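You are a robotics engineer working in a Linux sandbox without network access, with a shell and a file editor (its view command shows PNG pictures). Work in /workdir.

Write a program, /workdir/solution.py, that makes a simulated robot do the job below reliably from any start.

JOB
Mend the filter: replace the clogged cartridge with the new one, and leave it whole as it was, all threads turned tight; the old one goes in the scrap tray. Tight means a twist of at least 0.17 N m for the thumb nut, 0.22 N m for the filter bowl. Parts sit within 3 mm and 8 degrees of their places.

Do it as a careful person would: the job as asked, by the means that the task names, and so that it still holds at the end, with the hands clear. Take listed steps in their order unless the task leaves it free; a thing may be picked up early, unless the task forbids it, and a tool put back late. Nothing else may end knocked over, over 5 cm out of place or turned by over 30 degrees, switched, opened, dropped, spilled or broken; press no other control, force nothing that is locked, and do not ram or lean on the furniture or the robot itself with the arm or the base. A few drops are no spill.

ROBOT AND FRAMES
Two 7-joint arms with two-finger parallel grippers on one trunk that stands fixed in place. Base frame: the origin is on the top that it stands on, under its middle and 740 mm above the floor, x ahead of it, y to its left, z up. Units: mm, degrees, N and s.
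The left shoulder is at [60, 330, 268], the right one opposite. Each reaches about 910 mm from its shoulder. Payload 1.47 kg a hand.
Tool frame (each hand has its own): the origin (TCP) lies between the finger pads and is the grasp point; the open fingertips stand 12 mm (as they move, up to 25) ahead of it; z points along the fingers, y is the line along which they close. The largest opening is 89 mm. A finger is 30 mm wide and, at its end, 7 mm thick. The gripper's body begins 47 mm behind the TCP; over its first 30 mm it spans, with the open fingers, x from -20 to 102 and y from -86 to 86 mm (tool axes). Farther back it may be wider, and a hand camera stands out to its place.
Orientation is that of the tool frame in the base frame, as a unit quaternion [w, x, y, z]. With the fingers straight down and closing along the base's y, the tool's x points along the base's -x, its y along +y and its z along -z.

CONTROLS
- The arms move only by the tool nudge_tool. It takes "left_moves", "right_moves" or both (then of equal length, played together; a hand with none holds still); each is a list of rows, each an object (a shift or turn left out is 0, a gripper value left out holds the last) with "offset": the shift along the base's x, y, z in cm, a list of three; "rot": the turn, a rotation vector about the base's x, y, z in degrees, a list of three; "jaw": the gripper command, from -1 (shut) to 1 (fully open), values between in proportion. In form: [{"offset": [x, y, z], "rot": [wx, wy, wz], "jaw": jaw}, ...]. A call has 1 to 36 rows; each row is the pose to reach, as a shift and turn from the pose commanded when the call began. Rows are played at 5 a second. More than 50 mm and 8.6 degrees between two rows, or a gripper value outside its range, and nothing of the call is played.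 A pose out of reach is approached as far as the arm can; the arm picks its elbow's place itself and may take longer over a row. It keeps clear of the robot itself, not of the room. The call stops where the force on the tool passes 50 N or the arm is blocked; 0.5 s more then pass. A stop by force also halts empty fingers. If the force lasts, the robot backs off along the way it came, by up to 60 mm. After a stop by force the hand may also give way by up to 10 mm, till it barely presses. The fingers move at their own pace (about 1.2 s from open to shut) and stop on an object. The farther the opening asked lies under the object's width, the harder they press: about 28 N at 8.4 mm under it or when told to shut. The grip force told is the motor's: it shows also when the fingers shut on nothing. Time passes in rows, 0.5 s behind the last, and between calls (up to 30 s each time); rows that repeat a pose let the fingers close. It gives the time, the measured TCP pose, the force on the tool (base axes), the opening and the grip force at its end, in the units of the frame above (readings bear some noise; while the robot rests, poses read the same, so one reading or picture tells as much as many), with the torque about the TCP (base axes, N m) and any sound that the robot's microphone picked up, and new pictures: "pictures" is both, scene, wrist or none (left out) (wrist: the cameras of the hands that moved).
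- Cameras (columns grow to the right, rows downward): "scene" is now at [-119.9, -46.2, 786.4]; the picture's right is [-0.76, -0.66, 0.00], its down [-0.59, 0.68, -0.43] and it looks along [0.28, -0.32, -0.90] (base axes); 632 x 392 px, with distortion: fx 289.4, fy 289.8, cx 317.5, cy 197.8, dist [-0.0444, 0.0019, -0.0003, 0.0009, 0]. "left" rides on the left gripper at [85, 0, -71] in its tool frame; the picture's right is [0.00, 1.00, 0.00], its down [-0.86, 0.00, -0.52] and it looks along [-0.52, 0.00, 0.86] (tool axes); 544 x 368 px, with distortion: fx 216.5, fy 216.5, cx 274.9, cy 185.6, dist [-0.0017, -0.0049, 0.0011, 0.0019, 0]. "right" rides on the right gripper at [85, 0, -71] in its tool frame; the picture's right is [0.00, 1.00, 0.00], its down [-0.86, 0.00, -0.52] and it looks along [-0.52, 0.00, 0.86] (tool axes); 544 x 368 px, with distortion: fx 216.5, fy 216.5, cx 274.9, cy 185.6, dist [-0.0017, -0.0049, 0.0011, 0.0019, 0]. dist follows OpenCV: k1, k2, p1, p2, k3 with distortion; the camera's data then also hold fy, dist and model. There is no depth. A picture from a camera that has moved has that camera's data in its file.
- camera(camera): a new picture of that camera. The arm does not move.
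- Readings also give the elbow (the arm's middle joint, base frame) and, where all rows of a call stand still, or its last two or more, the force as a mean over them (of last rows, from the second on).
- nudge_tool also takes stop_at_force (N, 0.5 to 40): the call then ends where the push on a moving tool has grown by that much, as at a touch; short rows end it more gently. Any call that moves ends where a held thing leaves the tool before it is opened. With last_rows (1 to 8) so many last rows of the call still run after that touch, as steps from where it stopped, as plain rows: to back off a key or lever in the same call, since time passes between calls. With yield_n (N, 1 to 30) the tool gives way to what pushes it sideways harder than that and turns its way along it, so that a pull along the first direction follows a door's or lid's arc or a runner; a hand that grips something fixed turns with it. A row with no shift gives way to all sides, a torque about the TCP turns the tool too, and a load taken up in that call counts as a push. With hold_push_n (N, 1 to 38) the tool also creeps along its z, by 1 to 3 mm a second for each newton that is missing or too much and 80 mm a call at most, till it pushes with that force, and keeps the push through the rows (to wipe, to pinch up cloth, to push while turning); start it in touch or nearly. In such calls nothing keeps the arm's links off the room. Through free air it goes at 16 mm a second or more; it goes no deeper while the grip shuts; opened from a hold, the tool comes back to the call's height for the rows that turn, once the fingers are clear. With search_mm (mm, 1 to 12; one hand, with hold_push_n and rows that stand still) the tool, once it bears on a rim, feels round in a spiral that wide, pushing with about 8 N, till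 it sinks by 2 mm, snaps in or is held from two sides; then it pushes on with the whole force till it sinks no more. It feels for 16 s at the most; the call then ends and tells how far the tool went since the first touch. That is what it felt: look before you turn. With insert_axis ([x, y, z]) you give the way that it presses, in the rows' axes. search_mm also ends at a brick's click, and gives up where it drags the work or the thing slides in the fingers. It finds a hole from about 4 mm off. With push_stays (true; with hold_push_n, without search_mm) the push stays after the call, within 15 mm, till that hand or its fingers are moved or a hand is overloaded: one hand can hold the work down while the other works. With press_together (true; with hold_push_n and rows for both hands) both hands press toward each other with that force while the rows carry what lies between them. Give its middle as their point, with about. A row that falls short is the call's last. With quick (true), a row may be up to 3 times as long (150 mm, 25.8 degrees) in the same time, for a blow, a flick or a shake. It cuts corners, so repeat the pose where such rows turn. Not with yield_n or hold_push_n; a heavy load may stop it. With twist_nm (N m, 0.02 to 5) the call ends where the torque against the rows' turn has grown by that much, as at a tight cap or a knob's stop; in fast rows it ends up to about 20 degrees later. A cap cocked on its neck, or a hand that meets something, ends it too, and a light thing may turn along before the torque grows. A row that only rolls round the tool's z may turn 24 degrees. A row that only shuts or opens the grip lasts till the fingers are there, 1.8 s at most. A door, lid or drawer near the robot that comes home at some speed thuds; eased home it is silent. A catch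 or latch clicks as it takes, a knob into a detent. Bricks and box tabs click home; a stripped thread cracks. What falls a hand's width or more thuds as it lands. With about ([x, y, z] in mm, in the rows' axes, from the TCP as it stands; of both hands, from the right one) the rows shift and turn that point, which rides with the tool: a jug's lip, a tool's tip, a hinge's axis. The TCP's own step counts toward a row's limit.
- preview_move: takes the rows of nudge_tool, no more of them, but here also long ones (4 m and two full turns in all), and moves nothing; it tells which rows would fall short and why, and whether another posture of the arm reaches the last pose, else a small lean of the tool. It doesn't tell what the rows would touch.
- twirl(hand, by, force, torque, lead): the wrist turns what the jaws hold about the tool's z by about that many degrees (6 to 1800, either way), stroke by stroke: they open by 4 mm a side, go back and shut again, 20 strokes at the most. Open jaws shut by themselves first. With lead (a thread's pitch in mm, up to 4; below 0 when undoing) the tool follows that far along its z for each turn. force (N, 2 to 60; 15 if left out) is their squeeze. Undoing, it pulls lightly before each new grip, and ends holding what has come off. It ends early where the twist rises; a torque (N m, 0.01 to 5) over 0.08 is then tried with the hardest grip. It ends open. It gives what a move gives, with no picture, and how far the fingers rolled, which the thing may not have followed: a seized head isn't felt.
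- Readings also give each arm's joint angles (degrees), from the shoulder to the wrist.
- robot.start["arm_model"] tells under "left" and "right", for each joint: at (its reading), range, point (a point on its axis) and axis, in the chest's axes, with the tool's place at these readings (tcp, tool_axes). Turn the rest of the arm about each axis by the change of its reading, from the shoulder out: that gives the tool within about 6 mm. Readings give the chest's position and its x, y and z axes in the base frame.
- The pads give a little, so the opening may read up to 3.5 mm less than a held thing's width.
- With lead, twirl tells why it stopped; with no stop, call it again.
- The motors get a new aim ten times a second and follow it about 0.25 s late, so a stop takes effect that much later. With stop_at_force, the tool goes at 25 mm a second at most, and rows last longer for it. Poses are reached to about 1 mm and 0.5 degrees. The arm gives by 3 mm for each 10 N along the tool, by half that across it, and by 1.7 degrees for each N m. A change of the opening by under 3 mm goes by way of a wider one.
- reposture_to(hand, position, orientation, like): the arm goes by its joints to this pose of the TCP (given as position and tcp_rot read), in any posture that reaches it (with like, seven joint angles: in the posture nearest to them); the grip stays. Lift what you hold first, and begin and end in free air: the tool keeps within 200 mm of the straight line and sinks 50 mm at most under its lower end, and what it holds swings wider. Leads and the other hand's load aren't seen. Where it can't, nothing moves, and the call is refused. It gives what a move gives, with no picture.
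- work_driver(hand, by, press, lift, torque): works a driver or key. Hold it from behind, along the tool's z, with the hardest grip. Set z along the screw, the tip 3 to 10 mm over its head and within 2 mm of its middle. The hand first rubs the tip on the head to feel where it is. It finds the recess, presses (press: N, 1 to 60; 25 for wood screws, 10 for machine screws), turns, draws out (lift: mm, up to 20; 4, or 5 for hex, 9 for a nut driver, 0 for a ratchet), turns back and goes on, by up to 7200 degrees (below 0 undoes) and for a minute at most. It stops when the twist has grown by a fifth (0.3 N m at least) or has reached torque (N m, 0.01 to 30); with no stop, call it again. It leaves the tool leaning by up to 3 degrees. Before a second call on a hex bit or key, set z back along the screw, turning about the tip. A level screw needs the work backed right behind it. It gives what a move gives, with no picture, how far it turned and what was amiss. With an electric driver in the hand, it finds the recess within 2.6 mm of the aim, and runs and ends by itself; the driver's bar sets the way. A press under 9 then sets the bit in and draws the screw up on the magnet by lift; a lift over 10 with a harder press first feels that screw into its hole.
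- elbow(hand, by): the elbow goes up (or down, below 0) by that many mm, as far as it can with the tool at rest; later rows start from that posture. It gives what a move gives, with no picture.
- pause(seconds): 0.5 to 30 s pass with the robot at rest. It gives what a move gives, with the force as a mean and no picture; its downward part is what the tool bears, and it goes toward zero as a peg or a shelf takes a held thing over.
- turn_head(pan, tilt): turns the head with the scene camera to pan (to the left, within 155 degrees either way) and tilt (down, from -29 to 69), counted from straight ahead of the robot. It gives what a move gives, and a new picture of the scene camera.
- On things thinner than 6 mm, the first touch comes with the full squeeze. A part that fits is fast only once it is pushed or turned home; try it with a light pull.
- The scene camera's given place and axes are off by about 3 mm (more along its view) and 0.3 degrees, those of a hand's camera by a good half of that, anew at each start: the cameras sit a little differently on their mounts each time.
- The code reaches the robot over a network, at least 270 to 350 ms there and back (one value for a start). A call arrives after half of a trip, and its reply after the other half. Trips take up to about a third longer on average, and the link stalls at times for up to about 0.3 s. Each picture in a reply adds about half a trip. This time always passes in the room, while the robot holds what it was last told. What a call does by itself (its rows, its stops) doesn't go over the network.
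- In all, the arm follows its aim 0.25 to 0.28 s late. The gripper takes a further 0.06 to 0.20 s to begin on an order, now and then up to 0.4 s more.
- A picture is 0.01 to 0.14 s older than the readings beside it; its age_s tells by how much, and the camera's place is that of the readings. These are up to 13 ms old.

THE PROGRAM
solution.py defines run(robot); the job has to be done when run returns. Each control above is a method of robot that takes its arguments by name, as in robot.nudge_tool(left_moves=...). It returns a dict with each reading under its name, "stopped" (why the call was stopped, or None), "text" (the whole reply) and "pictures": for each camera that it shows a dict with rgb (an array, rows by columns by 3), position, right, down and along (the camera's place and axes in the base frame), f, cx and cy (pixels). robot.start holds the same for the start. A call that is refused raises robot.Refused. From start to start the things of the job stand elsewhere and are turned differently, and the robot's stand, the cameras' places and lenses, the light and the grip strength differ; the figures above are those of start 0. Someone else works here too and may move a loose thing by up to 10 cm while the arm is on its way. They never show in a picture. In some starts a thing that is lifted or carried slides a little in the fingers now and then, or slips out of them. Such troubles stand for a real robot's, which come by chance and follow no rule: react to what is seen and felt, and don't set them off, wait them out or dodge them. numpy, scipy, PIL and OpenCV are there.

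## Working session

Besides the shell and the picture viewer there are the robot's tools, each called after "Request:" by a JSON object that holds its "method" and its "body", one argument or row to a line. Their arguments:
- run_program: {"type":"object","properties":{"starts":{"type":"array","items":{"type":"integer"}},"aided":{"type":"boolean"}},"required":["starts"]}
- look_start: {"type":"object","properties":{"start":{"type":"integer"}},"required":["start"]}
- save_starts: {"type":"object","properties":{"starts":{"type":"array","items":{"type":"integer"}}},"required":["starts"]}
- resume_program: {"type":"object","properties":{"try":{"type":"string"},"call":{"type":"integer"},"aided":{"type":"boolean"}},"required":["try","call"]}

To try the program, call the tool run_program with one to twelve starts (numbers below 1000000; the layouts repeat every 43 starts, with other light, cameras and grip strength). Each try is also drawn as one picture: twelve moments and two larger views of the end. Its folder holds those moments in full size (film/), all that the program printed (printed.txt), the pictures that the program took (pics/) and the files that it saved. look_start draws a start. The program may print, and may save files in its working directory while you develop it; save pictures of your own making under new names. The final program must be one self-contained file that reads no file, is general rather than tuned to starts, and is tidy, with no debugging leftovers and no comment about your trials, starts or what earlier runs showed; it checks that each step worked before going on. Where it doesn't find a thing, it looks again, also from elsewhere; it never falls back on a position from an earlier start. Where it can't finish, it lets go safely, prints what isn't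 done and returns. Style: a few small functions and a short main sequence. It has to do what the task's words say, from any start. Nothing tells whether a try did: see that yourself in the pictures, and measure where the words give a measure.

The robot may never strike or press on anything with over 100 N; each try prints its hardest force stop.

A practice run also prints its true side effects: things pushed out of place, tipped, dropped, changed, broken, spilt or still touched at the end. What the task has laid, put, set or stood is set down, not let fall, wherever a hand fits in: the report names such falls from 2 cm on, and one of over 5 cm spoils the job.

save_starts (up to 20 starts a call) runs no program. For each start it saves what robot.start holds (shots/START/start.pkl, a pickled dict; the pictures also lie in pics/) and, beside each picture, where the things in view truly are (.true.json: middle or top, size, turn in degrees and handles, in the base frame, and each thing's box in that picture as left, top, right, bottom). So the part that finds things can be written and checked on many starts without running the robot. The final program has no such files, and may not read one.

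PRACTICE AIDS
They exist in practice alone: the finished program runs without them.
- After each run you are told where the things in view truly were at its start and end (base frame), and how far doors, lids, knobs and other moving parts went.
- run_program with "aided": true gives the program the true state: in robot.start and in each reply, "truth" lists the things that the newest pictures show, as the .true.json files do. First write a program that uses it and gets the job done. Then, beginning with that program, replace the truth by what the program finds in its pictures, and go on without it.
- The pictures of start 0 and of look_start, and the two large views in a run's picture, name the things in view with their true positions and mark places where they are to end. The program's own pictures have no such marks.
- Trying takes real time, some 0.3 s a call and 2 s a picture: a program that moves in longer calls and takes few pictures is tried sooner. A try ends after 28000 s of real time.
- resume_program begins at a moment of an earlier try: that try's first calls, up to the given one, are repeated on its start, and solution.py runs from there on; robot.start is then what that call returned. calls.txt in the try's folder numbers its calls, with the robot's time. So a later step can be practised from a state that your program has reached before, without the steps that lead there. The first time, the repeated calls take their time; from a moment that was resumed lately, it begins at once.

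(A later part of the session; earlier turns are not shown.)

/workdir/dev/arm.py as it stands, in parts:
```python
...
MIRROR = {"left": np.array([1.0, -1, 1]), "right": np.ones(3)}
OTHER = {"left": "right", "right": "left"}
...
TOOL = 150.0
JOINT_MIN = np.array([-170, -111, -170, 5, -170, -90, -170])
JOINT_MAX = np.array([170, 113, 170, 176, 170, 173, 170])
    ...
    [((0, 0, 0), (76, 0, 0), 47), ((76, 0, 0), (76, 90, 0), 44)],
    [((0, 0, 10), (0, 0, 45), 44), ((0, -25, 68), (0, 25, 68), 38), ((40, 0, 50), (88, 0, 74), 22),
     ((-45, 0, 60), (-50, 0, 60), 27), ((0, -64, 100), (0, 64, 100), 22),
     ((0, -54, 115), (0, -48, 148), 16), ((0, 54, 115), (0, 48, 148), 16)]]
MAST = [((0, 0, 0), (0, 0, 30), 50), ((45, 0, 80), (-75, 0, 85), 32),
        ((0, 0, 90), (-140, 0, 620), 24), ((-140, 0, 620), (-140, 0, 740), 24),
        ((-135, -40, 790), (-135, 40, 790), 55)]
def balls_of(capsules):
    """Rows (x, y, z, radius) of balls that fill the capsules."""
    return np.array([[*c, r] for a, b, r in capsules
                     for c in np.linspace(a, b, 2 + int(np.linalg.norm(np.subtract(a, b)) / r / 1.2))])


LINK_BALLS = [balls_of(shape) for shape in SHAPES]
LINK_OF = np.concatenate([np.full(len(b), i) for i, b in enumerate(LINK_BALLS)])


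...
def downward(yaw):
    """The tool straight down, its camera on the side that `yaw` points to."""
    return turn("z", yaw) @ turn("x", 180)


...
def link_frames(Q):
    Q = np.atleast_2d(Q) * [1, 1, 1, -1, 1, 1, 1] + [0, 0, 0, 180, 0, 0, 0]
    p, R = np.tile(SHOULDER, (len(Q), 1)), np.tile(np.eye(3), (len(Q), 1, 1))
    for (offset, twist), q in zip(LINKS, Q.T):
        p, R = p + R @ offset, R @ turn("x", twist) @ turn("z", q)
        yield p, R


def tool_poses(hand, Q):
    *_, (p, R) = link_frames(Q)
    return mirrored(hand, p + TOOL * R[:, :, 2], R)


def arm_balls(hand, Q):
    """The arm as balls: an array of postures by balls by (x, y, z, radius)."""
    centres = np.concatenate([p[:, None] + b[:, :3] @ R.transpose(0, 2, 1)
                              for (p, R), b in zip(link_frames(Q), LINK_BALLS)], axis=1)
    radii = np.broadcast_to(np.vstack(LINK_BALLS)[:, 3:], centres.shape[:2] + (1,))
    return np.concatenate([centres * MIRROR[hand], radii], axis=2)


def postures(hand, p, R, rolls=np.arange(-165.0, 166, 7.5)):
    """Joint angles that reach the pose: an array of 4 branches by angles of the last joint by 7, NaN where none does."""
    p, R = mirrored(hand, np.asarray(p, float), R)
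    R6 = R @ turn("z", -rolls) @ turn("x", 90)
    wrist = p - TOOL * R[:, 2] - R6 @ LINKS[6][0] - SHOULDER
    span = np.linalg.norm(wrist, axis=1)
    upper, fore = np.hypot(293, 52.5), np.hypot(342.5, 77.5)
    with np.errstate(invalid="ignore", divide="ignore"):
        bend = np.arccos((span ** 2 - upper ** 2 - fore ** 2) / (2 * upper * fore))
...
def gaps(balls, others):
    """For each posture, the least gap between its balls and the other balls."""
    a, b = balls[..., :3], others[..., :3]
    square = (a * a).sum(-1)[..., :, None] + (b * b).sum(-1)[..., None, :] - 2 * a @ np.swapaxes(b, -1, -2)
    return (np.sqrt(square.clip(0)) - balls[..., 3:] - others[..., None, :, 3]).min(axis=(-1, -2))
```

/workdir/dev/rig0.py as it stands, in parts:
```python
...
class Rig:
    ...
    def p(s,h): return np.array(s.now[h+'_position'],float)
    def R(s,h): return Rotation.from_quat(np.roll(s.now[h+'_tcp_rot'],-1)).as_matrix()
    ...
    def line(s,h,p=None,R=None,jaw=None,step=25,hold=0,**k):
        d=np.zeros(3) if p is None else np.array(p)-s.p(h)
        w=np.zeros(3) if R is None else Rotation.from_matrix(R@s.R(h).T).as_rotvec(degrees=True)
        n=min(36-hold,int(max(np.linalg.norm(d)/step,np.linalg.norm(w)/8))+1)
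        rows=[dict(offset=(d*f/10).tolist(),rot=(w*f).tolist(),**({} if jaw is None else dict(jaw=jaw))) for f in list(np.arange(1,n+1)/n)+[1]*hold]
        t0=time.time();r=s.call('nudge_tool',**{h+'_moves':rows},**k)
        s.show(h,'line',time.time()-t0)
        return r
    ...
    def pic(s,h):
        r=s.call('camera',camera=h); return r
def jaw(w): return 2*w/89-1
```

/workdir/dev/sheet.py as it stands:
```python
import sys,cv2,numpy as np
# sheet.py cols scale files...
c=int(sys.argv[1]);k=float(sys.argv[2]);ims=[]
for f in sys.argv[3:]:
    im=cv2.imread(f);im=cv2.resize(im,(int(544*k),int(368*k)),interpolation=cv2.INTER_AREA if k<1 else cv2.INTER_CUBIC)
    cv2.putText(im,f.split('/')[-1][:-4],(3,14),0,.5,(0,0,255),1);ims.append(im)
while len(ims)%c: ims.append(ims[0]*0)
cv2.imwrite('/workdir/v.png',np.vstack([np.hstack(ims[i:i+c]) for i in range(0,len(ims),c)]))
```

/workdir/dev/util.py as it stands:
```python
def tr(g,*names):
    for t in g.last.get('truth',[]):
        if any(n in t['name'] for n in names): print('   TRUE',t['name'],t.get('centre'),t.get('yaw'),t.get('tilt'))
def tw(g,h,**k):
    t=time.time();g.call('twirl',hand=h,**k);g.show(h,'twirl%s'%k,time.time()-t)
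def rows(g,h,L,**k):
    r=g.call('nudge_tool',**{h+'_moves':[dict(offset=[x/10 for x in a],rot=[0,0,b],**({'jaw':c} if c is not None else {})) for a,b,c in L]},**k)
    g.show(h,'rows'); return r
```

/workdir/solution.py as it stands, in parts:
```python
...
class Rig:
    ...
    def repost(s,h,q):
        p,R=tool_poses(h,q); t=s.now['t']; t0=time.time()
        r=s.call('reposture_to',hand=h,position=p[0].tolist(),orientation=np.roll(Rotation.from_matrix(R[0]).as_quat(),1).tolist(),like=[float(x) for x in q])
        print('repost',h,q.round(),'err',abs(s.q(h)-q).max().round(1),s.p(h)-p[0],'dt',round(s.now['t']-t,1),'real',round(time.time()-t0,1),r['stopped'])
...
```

Request:
{"method": "resume_program", "body": {
  "try": "runs/006_start0",
  "call": 18,
  "aided": true
}}

```text
start 0: the program ran to its end; ended at 161 s after 20 calls; force stops 0; side effects: wf bowl is still touched; picture: runs/007_start0/film.png
truly, at the start (base frame, mm): new cartridge middle [109.0, 79.0, 35.0], turned 99.0 degrees; seal plate middle [0.0, -170.0, 137.0], turned 90.0 degrees; thumb nut middle [0.0, -170.0, 149.0], turned 90.0 degrees; filter bowl middle [0.0, -170.0, 109.0], turned 90.0 degrees; clogged cartridge middle [0.0, -170.0, 97.0], turned 90.0 degrees; scrap tray top [0.0, -500.0, 4.0], turned 90.0 degrees
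truly, at the end (base frame, mm): new cartridge middle [109.0, 79.0, 35.0], turned 99.0 degrees; seal plate middle [0.0, -170.0, 137.0], turned 90.0 degrees; thumb nut middle [0.0, -170.0, 149.0], turned 90.0 degrees; filter bowl middle [0.0, -170.0, 117.0], turned -79.0 degrees; clogged cartridge middle [0.0, -170.0, 97.0], turned 90.0 degrees; scrap tray top [0.0, -500.0, 4.0], turned 90.0 degrees; scrap tray middle [0.0, -500.0, 20.0], turned 90.0 degrees; leaflet middle [-247.0, 127.0, 133.0], turned 110.0 degrees
.6, -0.1] T [0.02, 0.0, 0.02] w 56.1 27.6  
   TRUE filter bowl [0.0, -170.0, 117.0] -79.0 0
rows t 140.5 [  -0.1 -169.8  152.3] yaw -85.7 F [-0.2, -0.5, 0.2] T [0.0, -0.01, -0.03] w 56.1 27.4  
   TRUE filter bowl [0.0, -170.0, 117.0] -79.0 0
rows t 141.7 [  -0.1 -169.8  152.3] yaw -85.7 F [-0.2, -0.2, 0.0] T [0.03, -0.01, -0.01] w 56.1 27.4  
   TRUE filter bowl [0.0, -170.0, 117.0] -79.0 0
rows t 142.8 [  -0.1 -169.8  152.3] yaw -85.7 F [0.6, 0.0, 0.6] T [0.02, 0.0, 0.03] w 56.1 27.4  
   TRUE filter bowl [0.0, -170.0, 117.0] -79.0 0
rows t 143.9 [  -0.1 -169.8  152.3] yaw -85.7 F [-0.5, -0.6, 0.4] T [0.03, 0.0, -0.04] w 56.1 27.0  
   TRUE filter bowl [0.0, -170.0, 117.0] -79.0 0
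rows t 145.0 [  -0.1 -169.8  152.3] yaw -85.7 F [-0.2, 0.1, -0.2] T [-0.04, 0.03, 0.0] w 56.1 27.4  
   TRUE filter bowl [0.0, -170.0, 117.0] -79.0 0
line t 147.2 [  -0.1 -169.8  152.2] yaw -85.7 F [-0.09, -0.15, 0.03] T [-0.03, -0.02, -0.02] w 71.7 0.0  
line t 148.3 [  -0.1 -169.8  152.2] yaw -85.7 F [0.7, 0.7, 1.1] T [-0.01, 0.02, 0.01] w 71.7 0.1  
line t 150.5 [  -0.1 -169.8  152.3] yaw -85.7 F [0.0, -0.07, 0.02] T [-0.01, -0.02, -0.01] w 56.8 27.4  
rows t 151.5 [  -0.1 -169.8  152.3] yaw -85.7 F [0.3, 0.1, 0.4] T [-0.01, 0.02, -0.02] w 56.8 27.5  
   TRUE filter bowl [0.0, -170.0, 117.0] -79.0 0
rows t 152.6 [  -0.1 -169.8  152.3] yaw -85.7 F [-0.4, -0.7, -0.5] T [0.01, 0.0, 0.01] w 56.8 27.7  
   TRUE filter bowl [0.0, -170.0, 117.0] -79.0 0
rows t 153.8 [  -0.1 -169.8  152.3] yaw -85.7 F [0.0, -0.2, 0.2] T [0.0, 0.03, 0.0] w 56.8 27.5  
   TRUE filter bowl [0.0, -170.0, 117.0] -79.0 0
rows t 154.9 [  -0.1 -169.8  152.3] yaw -85.7 F [0.8, 0.7, -0.3] T [-0.01, -0.01, -0.02] w 56.8 27.4  
   TRUE filter bowl [0.0, -170.0, 117.0] -79.0 0
rows t 156.1 [  -0.1 -169.8  152.3] yaw -85.7 F [-0.3, 0.1, 0.1] T [-0.02, -0.02, -0.02] w 56.8 26.9  
   TRUE filter bowl [0.0, -170.0, 117.0] -79.0 0
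rows t 157.1 [  -0.1 -169.8  152.3] yaw -85.7 F [0.0, 0.0, 0.4] T [-0.01, 0.02, -0.01] w 56.8 27.6  
   TRUE filter bowl [0.0, -170.0, 117.0] -79.0 0
rows t 158.3 [  -0.1 -169.8  152.3] yaw -85.7 F [0.0, 0.7, -0.7] T [0.0, 0.0, 0.01] w 56.8 26.9  
   TRUE filter bowl [0.0, -170.0, 117.0] -79.0 0
rows t 159.4 [  -0.1 -169.8  152.3] yaw -85.7 F [0.6, -0.7, 0.2] T [0.01, 0.0, -0.01] w 56.8 27.2  
   TRUE filter bowl [0.0, -170.0, 117.0] -79.0 0
line t 161.2 [  -0.1 -169.8  152.3] yaw -85.7 F [-0.5, -0.2, 0.1] T [-0.03, 0.03, 0.0] w 56.8 26.6  
   TRUE filter bowl [0.0, -170.0, 117.0] -79.0 0
```

View /workdir/v.png

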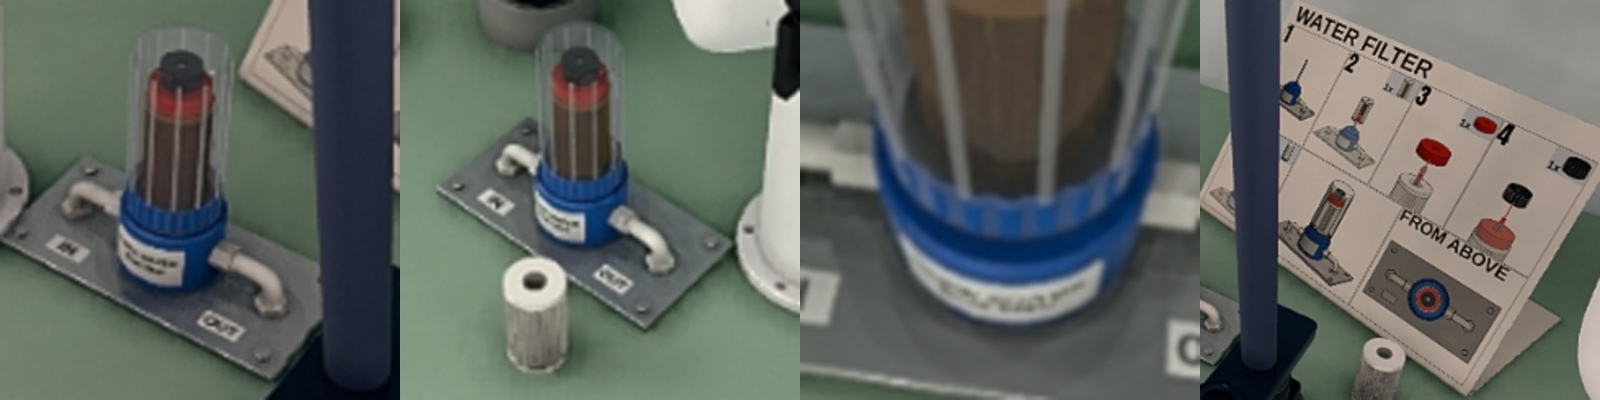

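```bash
cd /workdir; head -4 runs/007_start0/printed.txt | cut -c1-250; ls runs/007_start0/*.pkl | wc -l; python3 -c "
import pickle
d=pickle.load(open('runs/007_start0/p001.pkl','rb'));print(d['now']['text'])"; python3 dev/sheet.py 2 1 $(ls runs/007_start0/pics/*left.png | tail -2)
```

```text
line t 136.2 [  -0.1 -169.5  151.9] yaw -85.5 F [-0.1, 0.0, 0.4] T [-0.02, 0.0, 0.05] w 71.6 0.0  
line t 138.4 [  -0.1 -169.8  152.3] yaw -85.7 F [-0.11, -0.19, 0.01] T [0.0, -0.01, -0.04] w 56.1 27.8  
rows t 139.4 [  -0.1 -169.8  152.3] yaw -85.7 F [-0.5, 0.6, -0.1] T [0.02, 0.0, 0.02] w 56.1 27.6  
   TRUE filter bowl [0.0, -170.0, 117.0] -79.0 0
8
t: 140.5
left_position: [-0.1, -169.8, 152.3]
left_tcp_rot: [-0.001, 0.733, -0.68, 0.001]
left_contact_force: [-0.2, -0.5, 0.2]
left_torque: [0.0, -0.01, -0.03]
left_gripper_width: 56.1
left_grip_force: 27.4
left_joint angles: [61.0, 14.0, 38.0, 116.0, -10.7, 53.4, 18.9]
left_elbow: [89.0, 216.4, 542.3]
left hand out of reach, approached as far as the arm can: row 1 (row 1: the arm would meet the other arm; short by 0.0 mm and 10.0 degrees)
right_position: [141.9, -793.5, 391.5]
right_tcp_rot: [0.0, 0.765, -0.644, 0.0]
right_contact_force: [0.2, -0.8, 0.5]
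right_torque: [-0.04, 0.03, 0.01]
right_gripper_width: 88.8
right_grip_force: 0.0
right_joint angles: [-74.5, 0.0, -5.5, 90.0, 0.0, 90.0, 0.1]
right_elbow: [69.7, -381.9, 557.8]
left joints allow a turn about the tool's z of: [220.0, 0.0]
chest position: [-0.0, -0.0, 267.9]
chest axes: [[1.0, 0.0, 0.0], [0.0, 1.0, 0.0], [0.0, 0.0, 1.0]]
head pan, tilt: [-49.1, 64.6]
```

```bash
cd /workdir; cat > dev/e3.py <<'E'
def run(robot):
    g=Rig(robot);h='left'
    g.line(h,[0,-170,150],downward(-140))
    for k in range(3):
        g.line(h,[0,-170,150],downward(-215))
        g.line(h,jaw=-1,hold=1)
        for i in range(5):
            r=rows(g,h,[((0,0,.083*k),10*k,None) for k in (1,2,2,2)],twist_nm=.4); 
            if i==4 or r['stopped']: g.pic(h);tr(g,'bowl')
            if r['stopped']: break
        z=g.p(h)[2]
        r=g.line(h,g.p(h)+[0,0,6],step=1,stop_at_force=8,pictures='wrist'); tr(g,'bowl')
        if not r['stopped']: break
        g.line(h,[0,-170,z])
        g.line(h,jaw=jaw(72),hold=1)
E
cat dev/arm.py dev/rig0.py dev/util.py dev/e3.py > solution.py
```

```text
(no output)
```

Request:
{"method": "resume_program", "body": {
  "try": "runs/006_start0",
  "call": 18,
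  "aided": true
}}

```text
start 0: the program ran to its end; ended at 172 s after 21 calls; force stops 0; side effects: wf bowl is still touched; picture: runs/008_start0/film.png
truly, at the start (base frame, mm): new cartridge middle [109.0, 79.0, 35.0], turned 99.0 degrees; seal plate middle [0.0, -170.0, 137.0], turned 90.0 degrees; thumb nut middle [0.0, -170.0, 149.0], turned 90.0 degrees; filter bowl middle [0.0, -170.0, 109.0], turned 90.0 degrees; clogged cartridge middle [0.0, -170.0, 97.0], turned 90.0 degrees; scrap tray top [0.0, -500.0, 4.0], turned 90.0 degrees
truly, at the end (base frame, mm): new cartridge middle [109.0, 79.0, 35.0], turned 99.0 degrees; seal plate middle [0.0, -170.0, 137.0], turned 90.0 degrees; thumb nut middle [0.0, -170.0, 149.0], turned 90.0 degrees; filter bowl middle [-1.0, -172.0, 123.0], turned 121.0 degrees; clogged cartridge middle [0.0, -170.0, 97.0], turned 90.0 degrees; scrap tray top [0.0, -500.0, 4.0], turned 90.0 degrees; scrap tray middle [0.0, -500.0, 20.0], turned 90.0 degrees; leaflet middle [-247.0, 127.0, 133.0], turned 110.0 degrees
line t 136.3 [   0.  -169.7  149.7] yaw -140.0 F [-0.1, -0.1, 0.6] T [-0.01, 0.0, 0.05] w 71.6 0.0  
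line t 139.1 [   0.1 -169.7  150.5] yaw 145.0 F [-0.4, -1.1, -0.6] T [0.0, -0.01, -0.04] w 71.6 0.1  
line t 141.0 [   0.1 -170.1  150.5] yaw 145.2 F [-0.19, -0.04, 0.19] T [0.0, 0.0, 0.01] w 56.9 27.3  
rows t 142.7 [   0.2 -170.   150.7] yaw 165.1 F [-0.37, 0.22, 0.29] T [0.0, -0.02, 0.02] w 56.9 27.2  
rows t 144.3 [   0.2 -169.9  150.9] yaw -175.2 F [0.21, 0.19, 0.0] T [-0.02, 0.0, 0.04] w 56.9 27.5  
rows t 146.0 [   0.2 -169.9  151. ] yaw -155.0 F [1.17, 3.16, 1.91] T [-0.06, 0.04, -0.05] w 56.9 27.3  
rows t 147.6 [   0.1 -169.8  151.1] yaw -135.0 F [1.73, 3.08, 1.47] T [0.02, -0.01, -0.02] w 56.9 27.5  
rows t 149.2 [   0.  -169.7  151.3] yaw -115.2 F [-0.15, 0.24, 0.3] T [0.02, 0.01, 0.03] w 56.9 27.5  
   TRUE filter bowl [0.0, -170.0, 118.0] 21.0 0
line t 151.7 [   0.  -169.7  151.3] yaw -115.2 F [-0.9, 0.4, -0.8] T [0.03, 0.04, 0.04] w 56.9 27.5 stopped in row 6 (left hand): the force on the tool changed by as much as was asked; the c 
   TRUE filter bowl [0.0, -170.0, 118.0] 21.0 0
line t 152.9 [   0.  -169.7  151.3] yaw -115.2 F [-0.2, 0.0, 0.7] T [0.0, 0.02, 0.05] w 56.9 26.8  
line t 154.5 [   0.  -169.7  151.2] yaw -115.2 F [-0.11, 0.03, -0.02] T [-0.01, -0.02, -0.02] w 72.5 0.1  
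line t 158.0 [   0.4 -170.8  150.1] yaw 144.8 F [0.0, 0.2, 0.0] T [0.02, 0.0, 0.02] w 72.5 0.1  
line t 160.3 [   0.5 -170.5  150.3] yaw 145.1 F [1.31, 2.06, 0.91] T [-0.02, 0.06, -0.05] w 56.0 27.6  
rows t 161.9 [   0.7 -170.4  150.5] yaw 165.2 F [1.76, 3.25, 1.17] T [-0.05, -0.03, -0.04] w 56.0 27.4  
rows t 163.6 [   0.8 -170.1  150.7] yaw -175.0 F [1.44, 4.91, 2.02] T [-0.06, 0.03, 0.0] w 56.0 27.0  
rows t 165.2 [   0.9 -169.8  150.8] yaw -154.8 F [1.41, 2.16, -0.69] T [-0.07, 0.02, -0.06] w 56.0 27.4  
rows t 166.8 [   0.  -170.6  151.1] yaw -135.0 F [0.75, 2.11, 0.31] T [0.15, -0.08, 0.0] w 56.0 27.7  
rows t 168.5 [   0.  -170.1  151. ] yaw -114.9 F [1.4, 3.5, 0.58] T [0.25, -0.1, 0.0] w 56.0 27.9  
   TRUE filter bowl [0.0, -171.0, 118.0] 121.0 0
line t 171.2 [  -0.6 -171.   156.1] yaw -115.1 F [0.3, 0.6, -0.5] T [0.01, -0.01, -0.01] w 56.0 26.9  
   TRUE filter bowl [-1.0, -172.0, 123.0] 121.0 0
```

```bash
cd /workdir; cat >> dev/util.py <<'E'
def yaw_of(g,h): R=g.R(h); return np.degrees(np.arctan2(R[1,0],R[0,0]))
def fine(g,h,p,yaw):
    for i in range(3):
        if np.linalg.norm(g.p(h)-p)<.3 and i: break
        g.line(h,p,downward(yaw))
def roll(g,h,deg,dz=0,rate=20,pre=[],post=[],**k):
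    n=int(abs(deg)/rate)+1
    return rows(g,h,pre+[((0,0,dz*i/n),deg*i/n,None) for i in range(1,n+1)]+[((0,0,dz+a),deg,j) for a,j in post],**k)
def undo(g,h,p,y0,sweep,pitch,w,name,n=12):
    z=p[2]
    for k in range(n):
        g.line(h,[p[0],p[1],z],downward(y0),jaw=jaw(w+14))
        roll(g,h,sweep,pitch*sweep/360,pre=[((0,0,0),0,-1)],twist_nm=1.0); z+=pitch*sweep/360
        r=g.line(h,g.p(h)+[0,0,6],step=1.5,stop_at_force=6,pictures='wrist'); tr(g,name)
        if not r['stopped']: return
        rows(g,h,[((0,0,0),0,jaw(w+14))])
        roll(g,h,-sweep)
def put(g,h,xy,z,name,yaw=None,hi=260):
    p=g.p(h)
    g.line(h,[p[0],p[1],hi],step=12,pictures='wrist'); tr(g,name)
    g.line(h,[*xy,hi],None if yaw is None else downward(yaw))
    g.line(h,[*xy,z+8])
    g.line(h,[*xy,z-8],step=1,stop_at_force=3,pictures='wrist'); tr(g,name)
    rows(g,h,[((0,0,0),0,jaw(g.now[h+'_gripper_width']+20))],pictures='wrist'); tr(g,name)
    g.line(h,[*xy,z+60],pictures='wrist'); 
    g.line(h,[*xy,hi],pictures='wrist'); tr(g,name)
E
cat > dev/e4.py <<'E'
def run(robot):
    g=Rig(robot);h='left'
    g.line(h,[0,-170,200],step=8,stop_at_force=8)
    g.line(h,[0,-170,290],step=8,stop_at_force=8)
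    g.line(h,None,downward(-180));g.line(h,None,downward(90));g.line(h,None,downward(0))
    put(g,h,(150,-240),92,'bowl',hi=290)
    g.line(h,[0,-170,230],downward(0),jaw=jaw(50),pictures='wrist')
    fine(g,h,[0,-170,170],0); g.pic(h)
    undo(g,h,[0,-170,170],0,140,1.0,25,'nut',n=14)
    put(g,h,(140,-120),27,'nut',yaw=0)
    g.line(h,[0,-170,230],downward(0),jaw=jaw(55),pictures='wrist')
    fine(g,h,[0,-170,158],0); g.pic(h)
    rows(g,h,[((0,0,0),0,-1)],pictures='wrist')
    g.line(h,g.p(h)+[0,0,40],step=3,stop_at_force=10,pictures='wrist'); tr(g,'plate')
    put(g,h,(140,-40),26,'plate',yaw=0)
    g.line(h,[0,-170,230],downward(0),jaw=jaw(60),pictures='wrist')
    fine(g,h,[0,-170,130],0); g.pic(h)
    rows(g,h,[((0,0,0),0,-1)],pictures='wrist')
    g.line(h,g.p(h)+[0,0,30],step=3,stop_at_force=20,pictures='wrist'); tr(g,'clog')
    g.line(h,g.p(h)+[0,0,100],step=8,stop_at_force=20,pictures='wrist'); tr(g,'clog')
E
cat dev/arm.py dev/rig0.py dev/util.py dev/e4.py > solution.py; tail -1 runs/008_start0/calls.txt
```

```text
39 171.2 s nudge_tool
```

Request:
{"method": "resume_program", "body": {
  "try": "runs/008_start0",
  "call": 39,
  "aided": true
}}

```text
start 0: the program ran to its end; ended at 276 s after 49 calls; force stops 3, the hardest at 68 N; side effects: wf bowl is still touched; picture: runs/009_start0/film.png
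truly, at the start (base frame, mm): new cartridge middle [109.0, 79.0, 35.0], turned 99.0 degrees; seal plate middle [0.0, -170.0, 137.0], turned 90.0 degrees; thumb nut middle [0.0, -170.0, 149.0], turned 90.0 degrees; filter bowl middle [0.0, -170.0, 109.0], turned 90.0 degrees; clogged cartridge middle [0.0, -170.0, 97.0], turned 90.0 degrees; scrap tray top [0.0, -500.0, 4.0], turned 90.0 degrees
truly, at the end (base frame, mm): new cartridge middle [109.0, 79.0, 35.0], turned 99.0 degrees; seal plate middle [0.0, -170.0, 137.0], turned 90.0 degrees; thumb nut middle [0.0, -170.0, 149.0], turned 89.0 degrees; filter bowl middle [1.0, -168.0, 241.0], turned -130.0 degrees; clogged cartridge middle [0.0, -170.0, 97.0], turned 90.0 degrees; scrap tray top [0.0, -500.0, 4.0], turned 90.0 degrees; scrap tray middle [0.0, -500.0, 20.0], turned 90.0 degrees; leaflet middle [-247.0, 127.0, 133.0], turned 110.0 degrees
35, 0.04, -0.03] w 58.2 9.4 stopped in row 3 (left hand): the force on the tool passed its limit at 54 N (the readings 
line t 236.1 [  -2.7 -169.4  192.3] yaw -0.9 F [2.2, 2.5, 12.8] T [0.7, -0.04, -0.19] w 60.1 11.0 stopped in row 2 (left hand): the held thing left the tool; the commanded pose is now the  
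line t 237.4 [  -2.3 -167.2  188.9] yaw -0.8 F [2.6, -2.7, 9.8] T [0.35, 0.02, -0.26] w 65.9 23.3 stopped in row 2 (left hand): the force on the tool passed its limit at 56 N (the readings 
rows t 238.9 [  -2.2 -168.5  191.2] yaw -0.8 F [2.1, -4.51, 11.56] T [0.54, 0.03, -0.24] w 63.1 20.5  
line t 241.2 [  -2.7 -165.8  201.8] yaw -0.5 F [0.2, 0.2, 0.1] T [0.0, -0.01, 0.01] w 0.0 1.2 stopped in row 7 (left hand): the held thing left the tool; the commanded pose is now the  
   TRUE seal plate [0.0, -170.0, 137.0] 90.0 0
line t 243.2 [  -2.5 -166.1  259.6] yaw -0.3 F [0.4, -0.1, 0.0] T [0.0, -0.01, 0.01] w 0.0 18.6  
   TRUE seal plate [0.0, -170.0, 137.0] 90.0 0
line t 245.8 [139.2 -39.2 259.7] yaw 0.0 F [-0.1, 0.5, 0.8] T [0.0, -0.01, -0.01] w 0.0 19.0  
line t 248.6 [141.  -39.9  34.5] yaw -0.0 F [0.6, -0.3, -0.7] T [0.01, -0.04, 0.01] w 0.0 19.1  
line t 252.3 [139.8 -41.1  24.5] yaw 0.0 F [0.6, -0.1, 0.9] T [0.05, 0.03, 0.0] w 0.0 19.6 stopped in row 14 (left hand): the force on the tool changed by as much as was asked; the  
rows t 254.2 [140.  -41.6  25.3] yaw 0.0 F [0.18, -0.6, 1.62] T [-0.01, 0.04, 0.06] w 19.9 0.1  
line t 255.8 [139.3 -39.9  84.6] yaw 0.0 F [-1.0, -1.0, -0.8] T [-0.01, 0.06, -0.02] w 19.9 0.1  
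line t 258.4 [139.8 -38.6 260.6] yaw 0.0 F [-0.1, 0.5, 0.2] T [0.03, -0.02, 0.03] w 19.9 0.0  
   TRUE seal plate [0.0, -170.0, 137.0] 90.0 0
line t 261.0 [   0.7 -172.9  230.1] yaw 0.1 F [0.1, -0.4, 1.3] T [0.03, -0.03, 0.02] w 60.2 0.1  
line t 263.0 [  -0.8 -170.1  133.8] yaw -0.1 F [-0.7, -1.2, 5.0] T [-0.11, -0.04, -0.01] w 60.5 1.3  
line t 264.1 [  -0.3 -170.   132.3] yaw -0.1 F [-0.6, -0.1, 9.7] T [-0.01, 0.0, -0.03] w 61.1 2.8  
line t 265.1 [  -0.3 -170.1  131.6] yaw -0.2 F [-0.4, 2.2, 13.0] T [-0.05, 0.0, 0.01] w 61.3 4.5  
rows t 267.0 [  -0.2 -169.9  131.5] yaw -0.2 F [0.15, 1.49, 12.89] T [0.16, 0.03, 0.0] w 61.3 25.9  
line t 270.2 [   0.7 -168.4  153.9] yaw -0.2 F [0.1, -0.4, -2.0] T [0.0, 0.02, 0.01] w 61.1 24.4  
   TRUE clogged cartridge [0.0, -170.0, 97.0] 90.0 0
line t 275.2 [   0.9 -167.7  254.3] yaw -0.3 F [0.1, 0.0, -0.1] T [-0.02, -0.01, -0.02] w 61.1 24.3  
   TRUE clogged cartridge [0.0, -170.0, 97.0] 90.0 0
```

```bash
cd /workdir; head -22 runs/009_start0/printed.txt | cut -c1-190; python3 dev/sheet.py 3 .8 $(ls runs/009_start0/pics/*left.png | tail -24 | head -6)
```

```text
line t 172.9 [   0.5 -169.3  201. ] yaw -114.7 F [0.5, -0.3, -0.8] T [0.0, 0.0, 0.01] w 56.0 27.1  
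line t 177.3 [   0.6 -171.6  290.8] yaw -114.7 F [-0.2, 0.3, -0.8] T [0.02, 0.0, -0.01] w 56.0 27.2  
line t 180.0 [   0.2 -170.4  289.5] yaw -180.0 F [0.0, -0.4, -0.9] T [-0.01, -0.02, 0.02] w 56.0 27.1  
line t 183.4 [  -0.8 -169.9  289.6] yaw 90.0 F [-0.7, 0.0, -0.7] T [-0.03, 0.02, -0.04] w 56.0 27.9  
line t 186.6 [  -1.6 -169.5  288.7] yaw 40.1 F [-0.6, 0.6, -1.1] T [0.02, 0.04, -0.03] w 56.0 27.8  
line t 188.4 [   0.1 -169.9  290. ] yaw 40.1 F [-0.5, -0.7, -0.8] T [0.03, 0.0, -0.04] w 56.0 27.0  
   TRUE filter bowl [1.0, -169.0, 257.0] -84.0 0
line t 189.6 [   1.4 -170.   289.6] yaw 40.1 F [-0.1, 0.2, -1.3] T [0.01, 0.01, -0.01] w 56.0 27.0  
line t 190.6 [   4.2 -169.9  285.1] yaw 40.1 F [-1.2, -0.6, -0.9] T [0.03, 0.03, 0.05] w 56.0 27.3  
line t 191.9 [   7.6 -171.3  279.4] yaw 40.7 F [-0.2, -0.5, -1.0] T [0.05, 0.01, 0.02] w 56.0 27.3  
   TRUE filter bowl [8.0, -171.0, 247.0] -84.0 0
rows t 193.5 [   7.6 -171.3  279.3] yaw 40.7 F [-0.15, -0.23, -0.11] T [0.0, -0.03, -0.02] w 76.3 0.1  
   TRUE filter bowl [29.0, -180.0, 176.0] -90.0 33
line t 194.8 [   7.8 -171.4  278.1] yaw 40.7 F [-0.3, -0.1, 0.1] T [0.03, 0.0, 0.02] w 76.3 0.1  
line t 196.0 [   9.6 -171.8  276.9] yaw 41.2 F [-0.2, -0.5, -0.5] T [-0.01, -0.03, -0.02] w 76.3 0.0  
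   TRUE filter bowl [29.0, -180.0, 176.0] -90.0 33
line t 197.7 [   9.7 -171.8  277.2] yaw 41.2 F [-0.4, -0.3, 1.7] T [0.0, 0.02, -0.04] w 50.4 0.0  
line t 198.9 [   9.7 -171.8  277.2] yaw 41.2 F [0.2, 0.5, 0.6] T [-0.03, 0.0, 0.01] w 50.4 0.0  
line t 199.9 [   9.7 -171.8  277.2] yaw 41.2 F [0.0, 0.2, -0.5] T [-0.01, -0.01, -0.03] w 50.4 0.1  
line t 200.9 [   9.7 -171.8  277.2] yaw 41.2 F [0.6, -1.0, 0.1] T [0.0, 0.02, -0.02] w 50.4 0.0  
line t 203.0 [   9.7 -171.8  277.1] yaw 41.2 F [0.1, -0.7, -0.2] T [0.01, 0.0, -0.02] w 38.1 0.0  
rows t 206.2 [   9.9 -171.2  276.9] yaw -178.9 F [-0.7, 0.0, -0.7] T [0.01, 0.01, 0.01] w 0.0 20.5  
```

View /workdir/v.png

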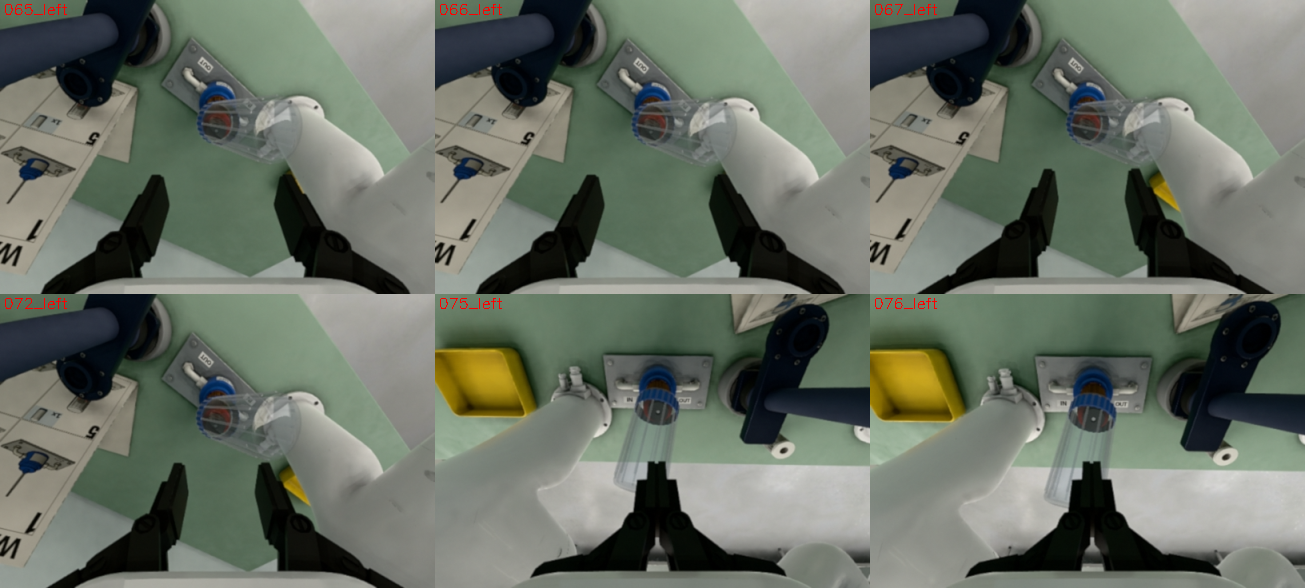

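```bash
cd /workdir; mkdir -p src; python3 - <<'E'
s=open('dev/arm.py').read()
s=s.replace('''    [((0, 0, 10), (0, 0, 45), 44), ((0, -25, 68), (0, 25, 68), 38), ((40, 0, 50), (88, 0, 74), 22),
     ((-45, 0, 60), (-50, 0, 60), 27), ((0, -64, 100), (0, 64, 100), 22),
     ((0, -54, 115), (0, -48, 148), 16), ((0, 54, 115), (0, 48, 148), 16)]]''','''    [((0, 0, 10), (0, 0, 45), 44), ((0, -25, 68), (0, 25, 68), 38), ((60, 0, 58), (86, 0, 76), 22),
     ((-45, 0, 55), (-50, 0, 65), 27)]]''')
s=s.replace('''def arm_balls(hand, Q):
    """The arm as balls: an array of postures by balls by (x, y, z, radius)."""
    centres = np.concatenate([p[:, None] + b[:, :3] @ R.transpose(0, 2, 1)
                              for (p, R), b in zip(link_frames(Q), LINK_BALLS)], axis=1)
    radii = np.broadcast_to(np.vstack(LINK_BALLS)[:, 3:], centres.shape[:2] + (1,))
''','''def tip_length(opening):
    """How far the fingertips stand ahead of the TCP."""
    return np.sqrt(55 ** 2 - (opening / 2 - 9) ** 2) - 30


def finger_balls(opening):
    """The fingers as balls in the tool frame."""
    y, z = opening / 2, tip_length(opening)
    return np.array([[x, side * (y + out), z - back, r] for side in (-1, 1)
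                     for x, out, back, r in ((-8, 4, 8, 9), (8, 4, 8, 9), (0, 8, 30, 16), (0, 20, 58, 22))])


def arm_balls(hand, Q, on_tool):
    """The arm and the balls that ride on its tool: an array of postures by balls by (x, y, z, radius)."""
    parts = LINK_BALLS[:6] + [np.vstack([LINK_BALLS[6], on_tool + [0, 0, TOOL, 0]])]
    centres = np.concatenate([p[:, None] + b[:, :3] @ R.transpose(0, 2, 1)
                              for (p, R), b in zip(link_frames(Q), parts)], axis=1)
    radii = np.broadcast_to(np.vstack(parts)[:, 3:], centres.shape[:2] + (1,))
''')
s=s.replace('''LINK_OF = np.concatenate([np.full(len(b), i) for i, b in enumerate(LINK_BALLS)])
''','''LINK_END = np.cumsum([len(b) for b in LINK_BALLS])
MAST_BALLS = balls_of(MAST)
''')
s=s.replace("rolls=np.arange(-165.0, 166, 7.5)","rolls")
open('src/1_body.py','w').write(s)
E
cat > src/2_arm.py <<'E'


# ---------------------------------------------------------------- moving
UP = np.array([0.0, 0, 1])
STILL = np.zeros(3)
OPEN = 89.0
PARK = np.array([120.0, -40, 0, 35, 0, -50, 0])  # stretched upward, leaning away from the work
WORK_X = (-200, 600)  # the arms stay between these, clear of a wall behind or ahead
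OWN_MARGIN = 15  # the robot refuses to come nearer than about this to itself


class Trouble(Exception):
    """A step did not work."""


class Arm:
    """One arm. `scene` holds the newest readings and the obstacles, and is shared by both arms."""

    def __init__(self, robot, name, scene):
        self.robot, self.name, self.scene = robot, name, scene
        self.load = np.zeros((0, 4))  # what the hand holds, as balls in the tool frame
        self.random = np.random.default_rng(0)

    def call(self, control, **arguments):
        reply = getattr(self.robot, control)(**arguments)
        self.scene.readings.update(reply)
        return reply

    def read(self, what):
        return np.array(self.scene.readings[f"{self.name}_{what}"], float)

    position = property(lambda self: self.read("position"))
    joints = property(lambda self: self.read("joint angles"))
    opening = property(lambda self: float(self.read("gripper_width")))
    rotation = property(lambda self: Rotation.from_quat(np.roll(self.read("tcp_rot"), -1)).as_matrix())

    def nudge(self, steps, **options):
        """Play steps of (shift, rotation vector, opening or None); tell why they were stopped, if so."""
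        rows = [{"offset": [float(v) / 10 for v in shift], "rot": [float(v) for v in rot],
                 **({} if opening is None else {"jaw": float(np.clip(2 * opening / OPEN - 1, -1, 1))})}
                for shift, rot, opening in steps]
        return self.call("nudge_tool", **{self.name + "_moves": rows}, **options)["stopped"]

    def grip(self, opening):
        self.nudge([(STILL, STILL, opening)] * 2)

    def slide(self, p, R=None, step=20, **options):
        """Go straight to the pose; tell why the move was stopped, if so."""
        shift = p - self.position
        rot = STILL if R is None else Rotation.from_matrix(R @ self.rotation.T).as_rotvec(degrees=True)
        n = min(34, 1 + int(max(np.linalg.norm(shift) / step, np.linalg.norm(rot) / 8)))
        return self.nudge([(shift * f, rot * f, None) for f in np.minimum(np.arange(1, n + 3) / n, 1)], **options)

    def move(self, p, R=None, within=2.0, **options):
        """Go straight to the pose and make sure of getting there."""
        for _ in range(4):
            stopped = self.slide(p, R, **options)
            miss = np.linalg.norm(p - self.position)
            if stopped or miss < within:
                break
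        askew = 0 if R is None else np.degrees(Rotation.from_matrix(R @ self.rotation.T).magnitude())
        if stopped or miss > 3 or askew > 3:
            raise Trouble(f"the {self.name} hand stopped {miss:.0f} mm short ({stopped or 'out of reach'})")

    def clearance(self, Q, opening=None, but=(), floor=0):
        """For each posture, the least gap to the robot itself, the things (but those named) and the room."""
        fingers = finger_balls(self.opening if opening is None else opening)
        balls = arm_balls(self.name, Q, np.vstack([fingers, self.load]))
        hand = balls[:, :LINK_END[6] + len(fingers)]
        rest = np.vstack([MAST_BALLS, self.scene.arm_balls(OTHER[self.name])])
        own = np.minimum(gaps(balls[:, LINK_END[3]:], balls[:, :LINK_END[1]]), gaps(hand[:, 5:], rest))
        moving = balls[:, LINK_END[0]:]
        x, z, r = moving[..., 0], moving[..., 2], moving[..., 3]
        low = z - r - floor + 30 * (np.arange(LINK_END[0], balls.shape[1]) >= LINK_END[6])
        room = np.min([low, x - r - WORK_X[0] + 20, WORK_X[1] - x - r + 20], axis=(0, 2))
        things = gaps(moving, np.vstack([[0, 0, -999, 0], *(b for n, b in self.scene.obstacles.items() if n not in but)]))
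        return np.min([own - OWN_MARGIN, room, things, gaps(balls[:, LINK_END[6]:], rest)], axis=0)

    def plan(self, p, rotations, rise=0, sweep=0, opening=None, but=()):
        """The best posture `rise` above p, for coming down to p in one of the rotations and rolling by `sweep`
        either way there. Gives its worth, its clearance, the posture and the rotation."""
        best = (-np.inf, -np.inf, None, None)
        rolls = np.arange(-160.0, 161, 10)
        rolls = rolls[abs(rolls) + sweep <= 160]
        for R in rotations:
            Q = np.array([postures(self.name, p + UP * h, R, rolls).reshape(-1, 7) for h in (rise, rise / 2, 0)])
            Q = Q[:, abs(Q[0] - Q[2]).max(axis=1) < 60]
            if not Q.size:
                continue
            rolled = [Q[2] + np.eye(7)[6] * a for a in np.linspace(-sweep, sweep, 2 + sweep // 15) if sweep]
            clear = self.clearance(np.vstack([*Q, *rolled]), opening, but).reshape(-1, Q.shape[1]).min(axis=0)
            to_limit = np.minimum(Q - JOINT_MIN, JOINT_MAX - Q).min(axis=(0, 2))
            worth = (np.minimum(clear, 25) + 0.1 * np.minimum(clear, 60) + 0.7 * np.minimum(to_limit, 15)
                     - 0.05 * abs(Q[2][:, [2, 4]]).sum(axis=1) - 0.015 * abs(Q[0] - self.joints).sum(axis=1)
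                     - 0.3 * np.degrees(np.arccos(np.clip(-R[2, 2], -1, 1))))
            i = np.argmax(worth)
            if worth[i] > best[0]:
                best = (worth[i], clear[i], Q[0, i], R)
        return best

    def raised(self, q, height):
        """The posture like q with the tool at least that high."""
        (p,), (R,) = tool_poses(self.name, q)
        Q = np.vstack([postures(self.name, [p[0], p[1], max(p[2], height)], R, q[6:])[:, 0], q + 999])
        nearest = Q[np.nanargmin(abs(Q - q).sum(axis=1))]
        return nearest if abs(nearest - q).max() < 90 else q

    def route(self, goal, margin):
        """Postures that lead to the goal in straight, clear lines."""
        start, floor = self.joints, self.scene.floor
        at_ends = self.clearance([start, goal], floor=floor)

        def free(a, b):
            Q = np.linspace(a, b, 2 + int(abs(a - b).max() / 2.5))
            near_ends = [gap - 3 + 0.3 * abs(Q - end).max(axis=1) for gap, end in zip(at_ends, (start, goal))]
            return (self.clearance(Q, floor=floor) > np.minimum(margin, np.minimum(*near_ends))).all()

        def shortened(path):
            last = next(i for i in range(len(path) - 1, 0, -1) if i == 1 or free(path[0], path[i]))
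            return [path[last]] + (shortened(path[last:]) if last < len(path) - 1 else [])

        for height in (0, 200, 260, 330, 420):
            path = [start, self.raised(start, height), self.raised(goal, height), goal]
            if all(map(free, path, path[1:])):
                return shortened(path)
        trees = [[[start]], [[goal]]]
        for i in range(1200):
            grown, met = trees[i % 2], trees[1 - i % 2]
            aim = start + (goal - start) * self.random.random() + self.random.normal(0, 15 + i / 12, 7)
            branch = min(grown, key=lambda b: np.linalg.norm(b[-1] - aim))
            q = np.clip(branch[-1] + (aim - branch[-1]) * min(1, 30 / abs(aim - branch[-1]).max()), JOINT_MIN, JOINT_MAX)
            if free(branch[-1], q):
                grown.append(branch + [q])
                other = min(met, key=lambda b: np.linalg.norm(b[-1] - q))
                if free(q, other[-1]):
                    path = branch + [q] + other[::-1]
                    return shortened(path[::-1] if i % 2 else path)
        return None

    def repose(self, q):
        (p,), (R,) = tool_poses(self.name, q)
        reply = self.call("reposture_to", hand=self.name, position=p.tolist(), like=q.tolist(),
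                          orientation=np.roll(Rotation.from_matrix(R).as_quat(), 1).tolist())
        if reply["stopped"]:
            raise Trouble(f"the {self.name} arm was stopped on its way ({reply['stopped']})")

    def travel(self, goal):
        """Go to a posture through free air."""
        for margin in (35, 20, 35, 10, 20):
            path = self.route(goal, margin)
            try:
                for q in path or []:
                    for part in np.linspace(self.joints, q, 2 + int((abs(q - self.joints) / STRIDE).max()))[1:]:
                        self.repose(part)
            except self.robot.Refused:
                continue
            if path:
                return
        raise Trouble(f"the {self.name} arm finds no clear way")

    def hover(self, p, rotations, rise=0, **needs):
        """Go to `rise` above p in the best of the rotations, and give that rotation."""
        _, clear, q, R = self.plan(p, rotations, rise, **needs)
        if clear < -8:
            raise Trouble(f"the {self.name} hand cannot get to {np.round(p)}")
        self.travel(q)
        return R

    def picture(self):
        return self.call("camera", camera=self.name)["pictures"][self.name]


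STRIDE = np.array([40, 30, 60, 40, 60, 60, 120])  # the longest step of each joint in one call
E
cat > dev/log.py <<'E'


import pickle as _pk, time as _time, sys as _sys
np.set_printoptions(precision=1, suppress=True, linewidth=220)
class Logged:
    def __init__(s, robot):
        s._r = robot; s.start = robot.start; s.Refused = robot.Refused; s.n = 0; s.truth = {}; s.f = open('log.txt', 'w'); s.np = 0
        s.note(robot.start)
    def note(s, r):
        for t in r.get('truth', []): s.truth[t['name']] = t
    def say(s, *a): print(*a, file=s.f, flush=True)
    def __getattr__(s, name):
        def f(**k):
            s.n += 1; t0 = _time.time()
            fr = _sys._getframe(1); names = []
            while fr and len(names) < 7:
                if fr.f_code.co_name not in ('call', 'nudge', '<lambda>', 'run', '<module>', '_run_code', '_run_module_code', 'run_path', '_run_module_as_main', 'real_run'): names.append(fr.f_code.co_name)
                fr = fr.f_back
            where = '<'.join(names[:4])
            h = k.get('hand') or k.get('camera') or ('left' if 'left_moves' in k else 'right')
            try: r = getattr(s._r, name)(**k)
            except s.Refused as e:
                s.say(s.n, name, where, 'REFUSED', e); raise
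            s.note(r)
            for c, p in r.get('pictures', {}).items():
                s.np += 1
                _pk.dump(dict(pic=p, cam=c, call=s.n, where=where, now={a: b for a, b in r.items() if a != 'pictures'}, known=dict(s.truth)), open(f'p{s.n:03d}{c[0]}.pkl', 'wb'))
            if h + '_position' in r and name != 'camera':
                R = Rotation.from_quat(np.roll(r[h + '_tcp_rot'], -1)).as_matrix()
                opts = {a: b for a, b in k.items() if a not in ('left_moves', 'right_moves', 'hand', 'position', 'orientation', 'like')}
                extra = {a: b for a, b in r.items() if not a.startswith(('left_', 'right_', 'chest', 'head', 'stop', 'left joints', 'right joints')) and a not in ('t', 'text', 'truth', 'pictures')}
                s.say(s.n, f"t{r['t']:.0f}", h[0], where, np.array(r[h + '_position']), 'yaw%.0f tilt%.0f' % (np.degrees(np.arctan2(R[1, 0], R[0, 0])), np.degrees(np.arccos(min(1, -R[2, 2])))),
                      'F', np.array(r.get(h + '_mean force', r[h + '_contact_force'])), 'Tz', r[h + '_torque'][2], 'w', r[h + '_gripper_width'], r[h + '_grip_force'],
                      'q', np.round(r[h + '_joint angles']).astype(int).tolist() if name == 'reposture_to' or extra else '', ('qerr%.0f' % abs(np.array(k['like']) - r[h + '_joint angles']).max()) if 'like' in k else '',
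                      opts or '', (r['stopped'] or '')[:75].replace('stopped in row', 'STOP'), str(extra)[:230] if extra else '', r.get(h + " joints allow a turn about the tool's z of", ''))
            else:
                s.say(s.n, name, h, where, [(t['name'][:5], t.get('centre', t.get('top')), t.get('yaw'), t.get('tilt')) for t in r.get('truth', []) if t['name'] not in ('leaflet', 'scrap tray')] if name == 'camera' else r['text'][:300])
            return r
        return f
real_run = run
def run(robot):
    global LOG
    LOG = Logged(robot)
    t0 = _time.process_time()
    try: real_run(LOG)
    finally: LOG.say('cpu', round(_time.process_time() - t0, 1))
E
cat > dev/e5.py <<'E'

class Scene:
    def __init__(self, robot):
        self.readings = dict(robot.start); self.obstacles = {}; self.floor = 285
    def arm_balls(self, hand):
        return arm_balls(hand, self.readings[hand + "_joint angles"], finger_balls(self.readings[hand + "_gripper_width"]))[0]
def run(robot):
    scene = Scene(robot)
    arms = {h: Arm(robot, h, scene) for h in OTHER}
    for y in (400, 130):
        for h in sorted(arms, key=lambda h: -abs(arms[h].position[1])):
            a = arms[h]
            a.hover(np.array([360, -y, 450]) * MIRROR[h], [downward(0)])
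            a.picture()
E
cat src/1_body.py src/2_arm.py dev/e5.py dev/log.py > solution.py
```

```text
(no output)
```

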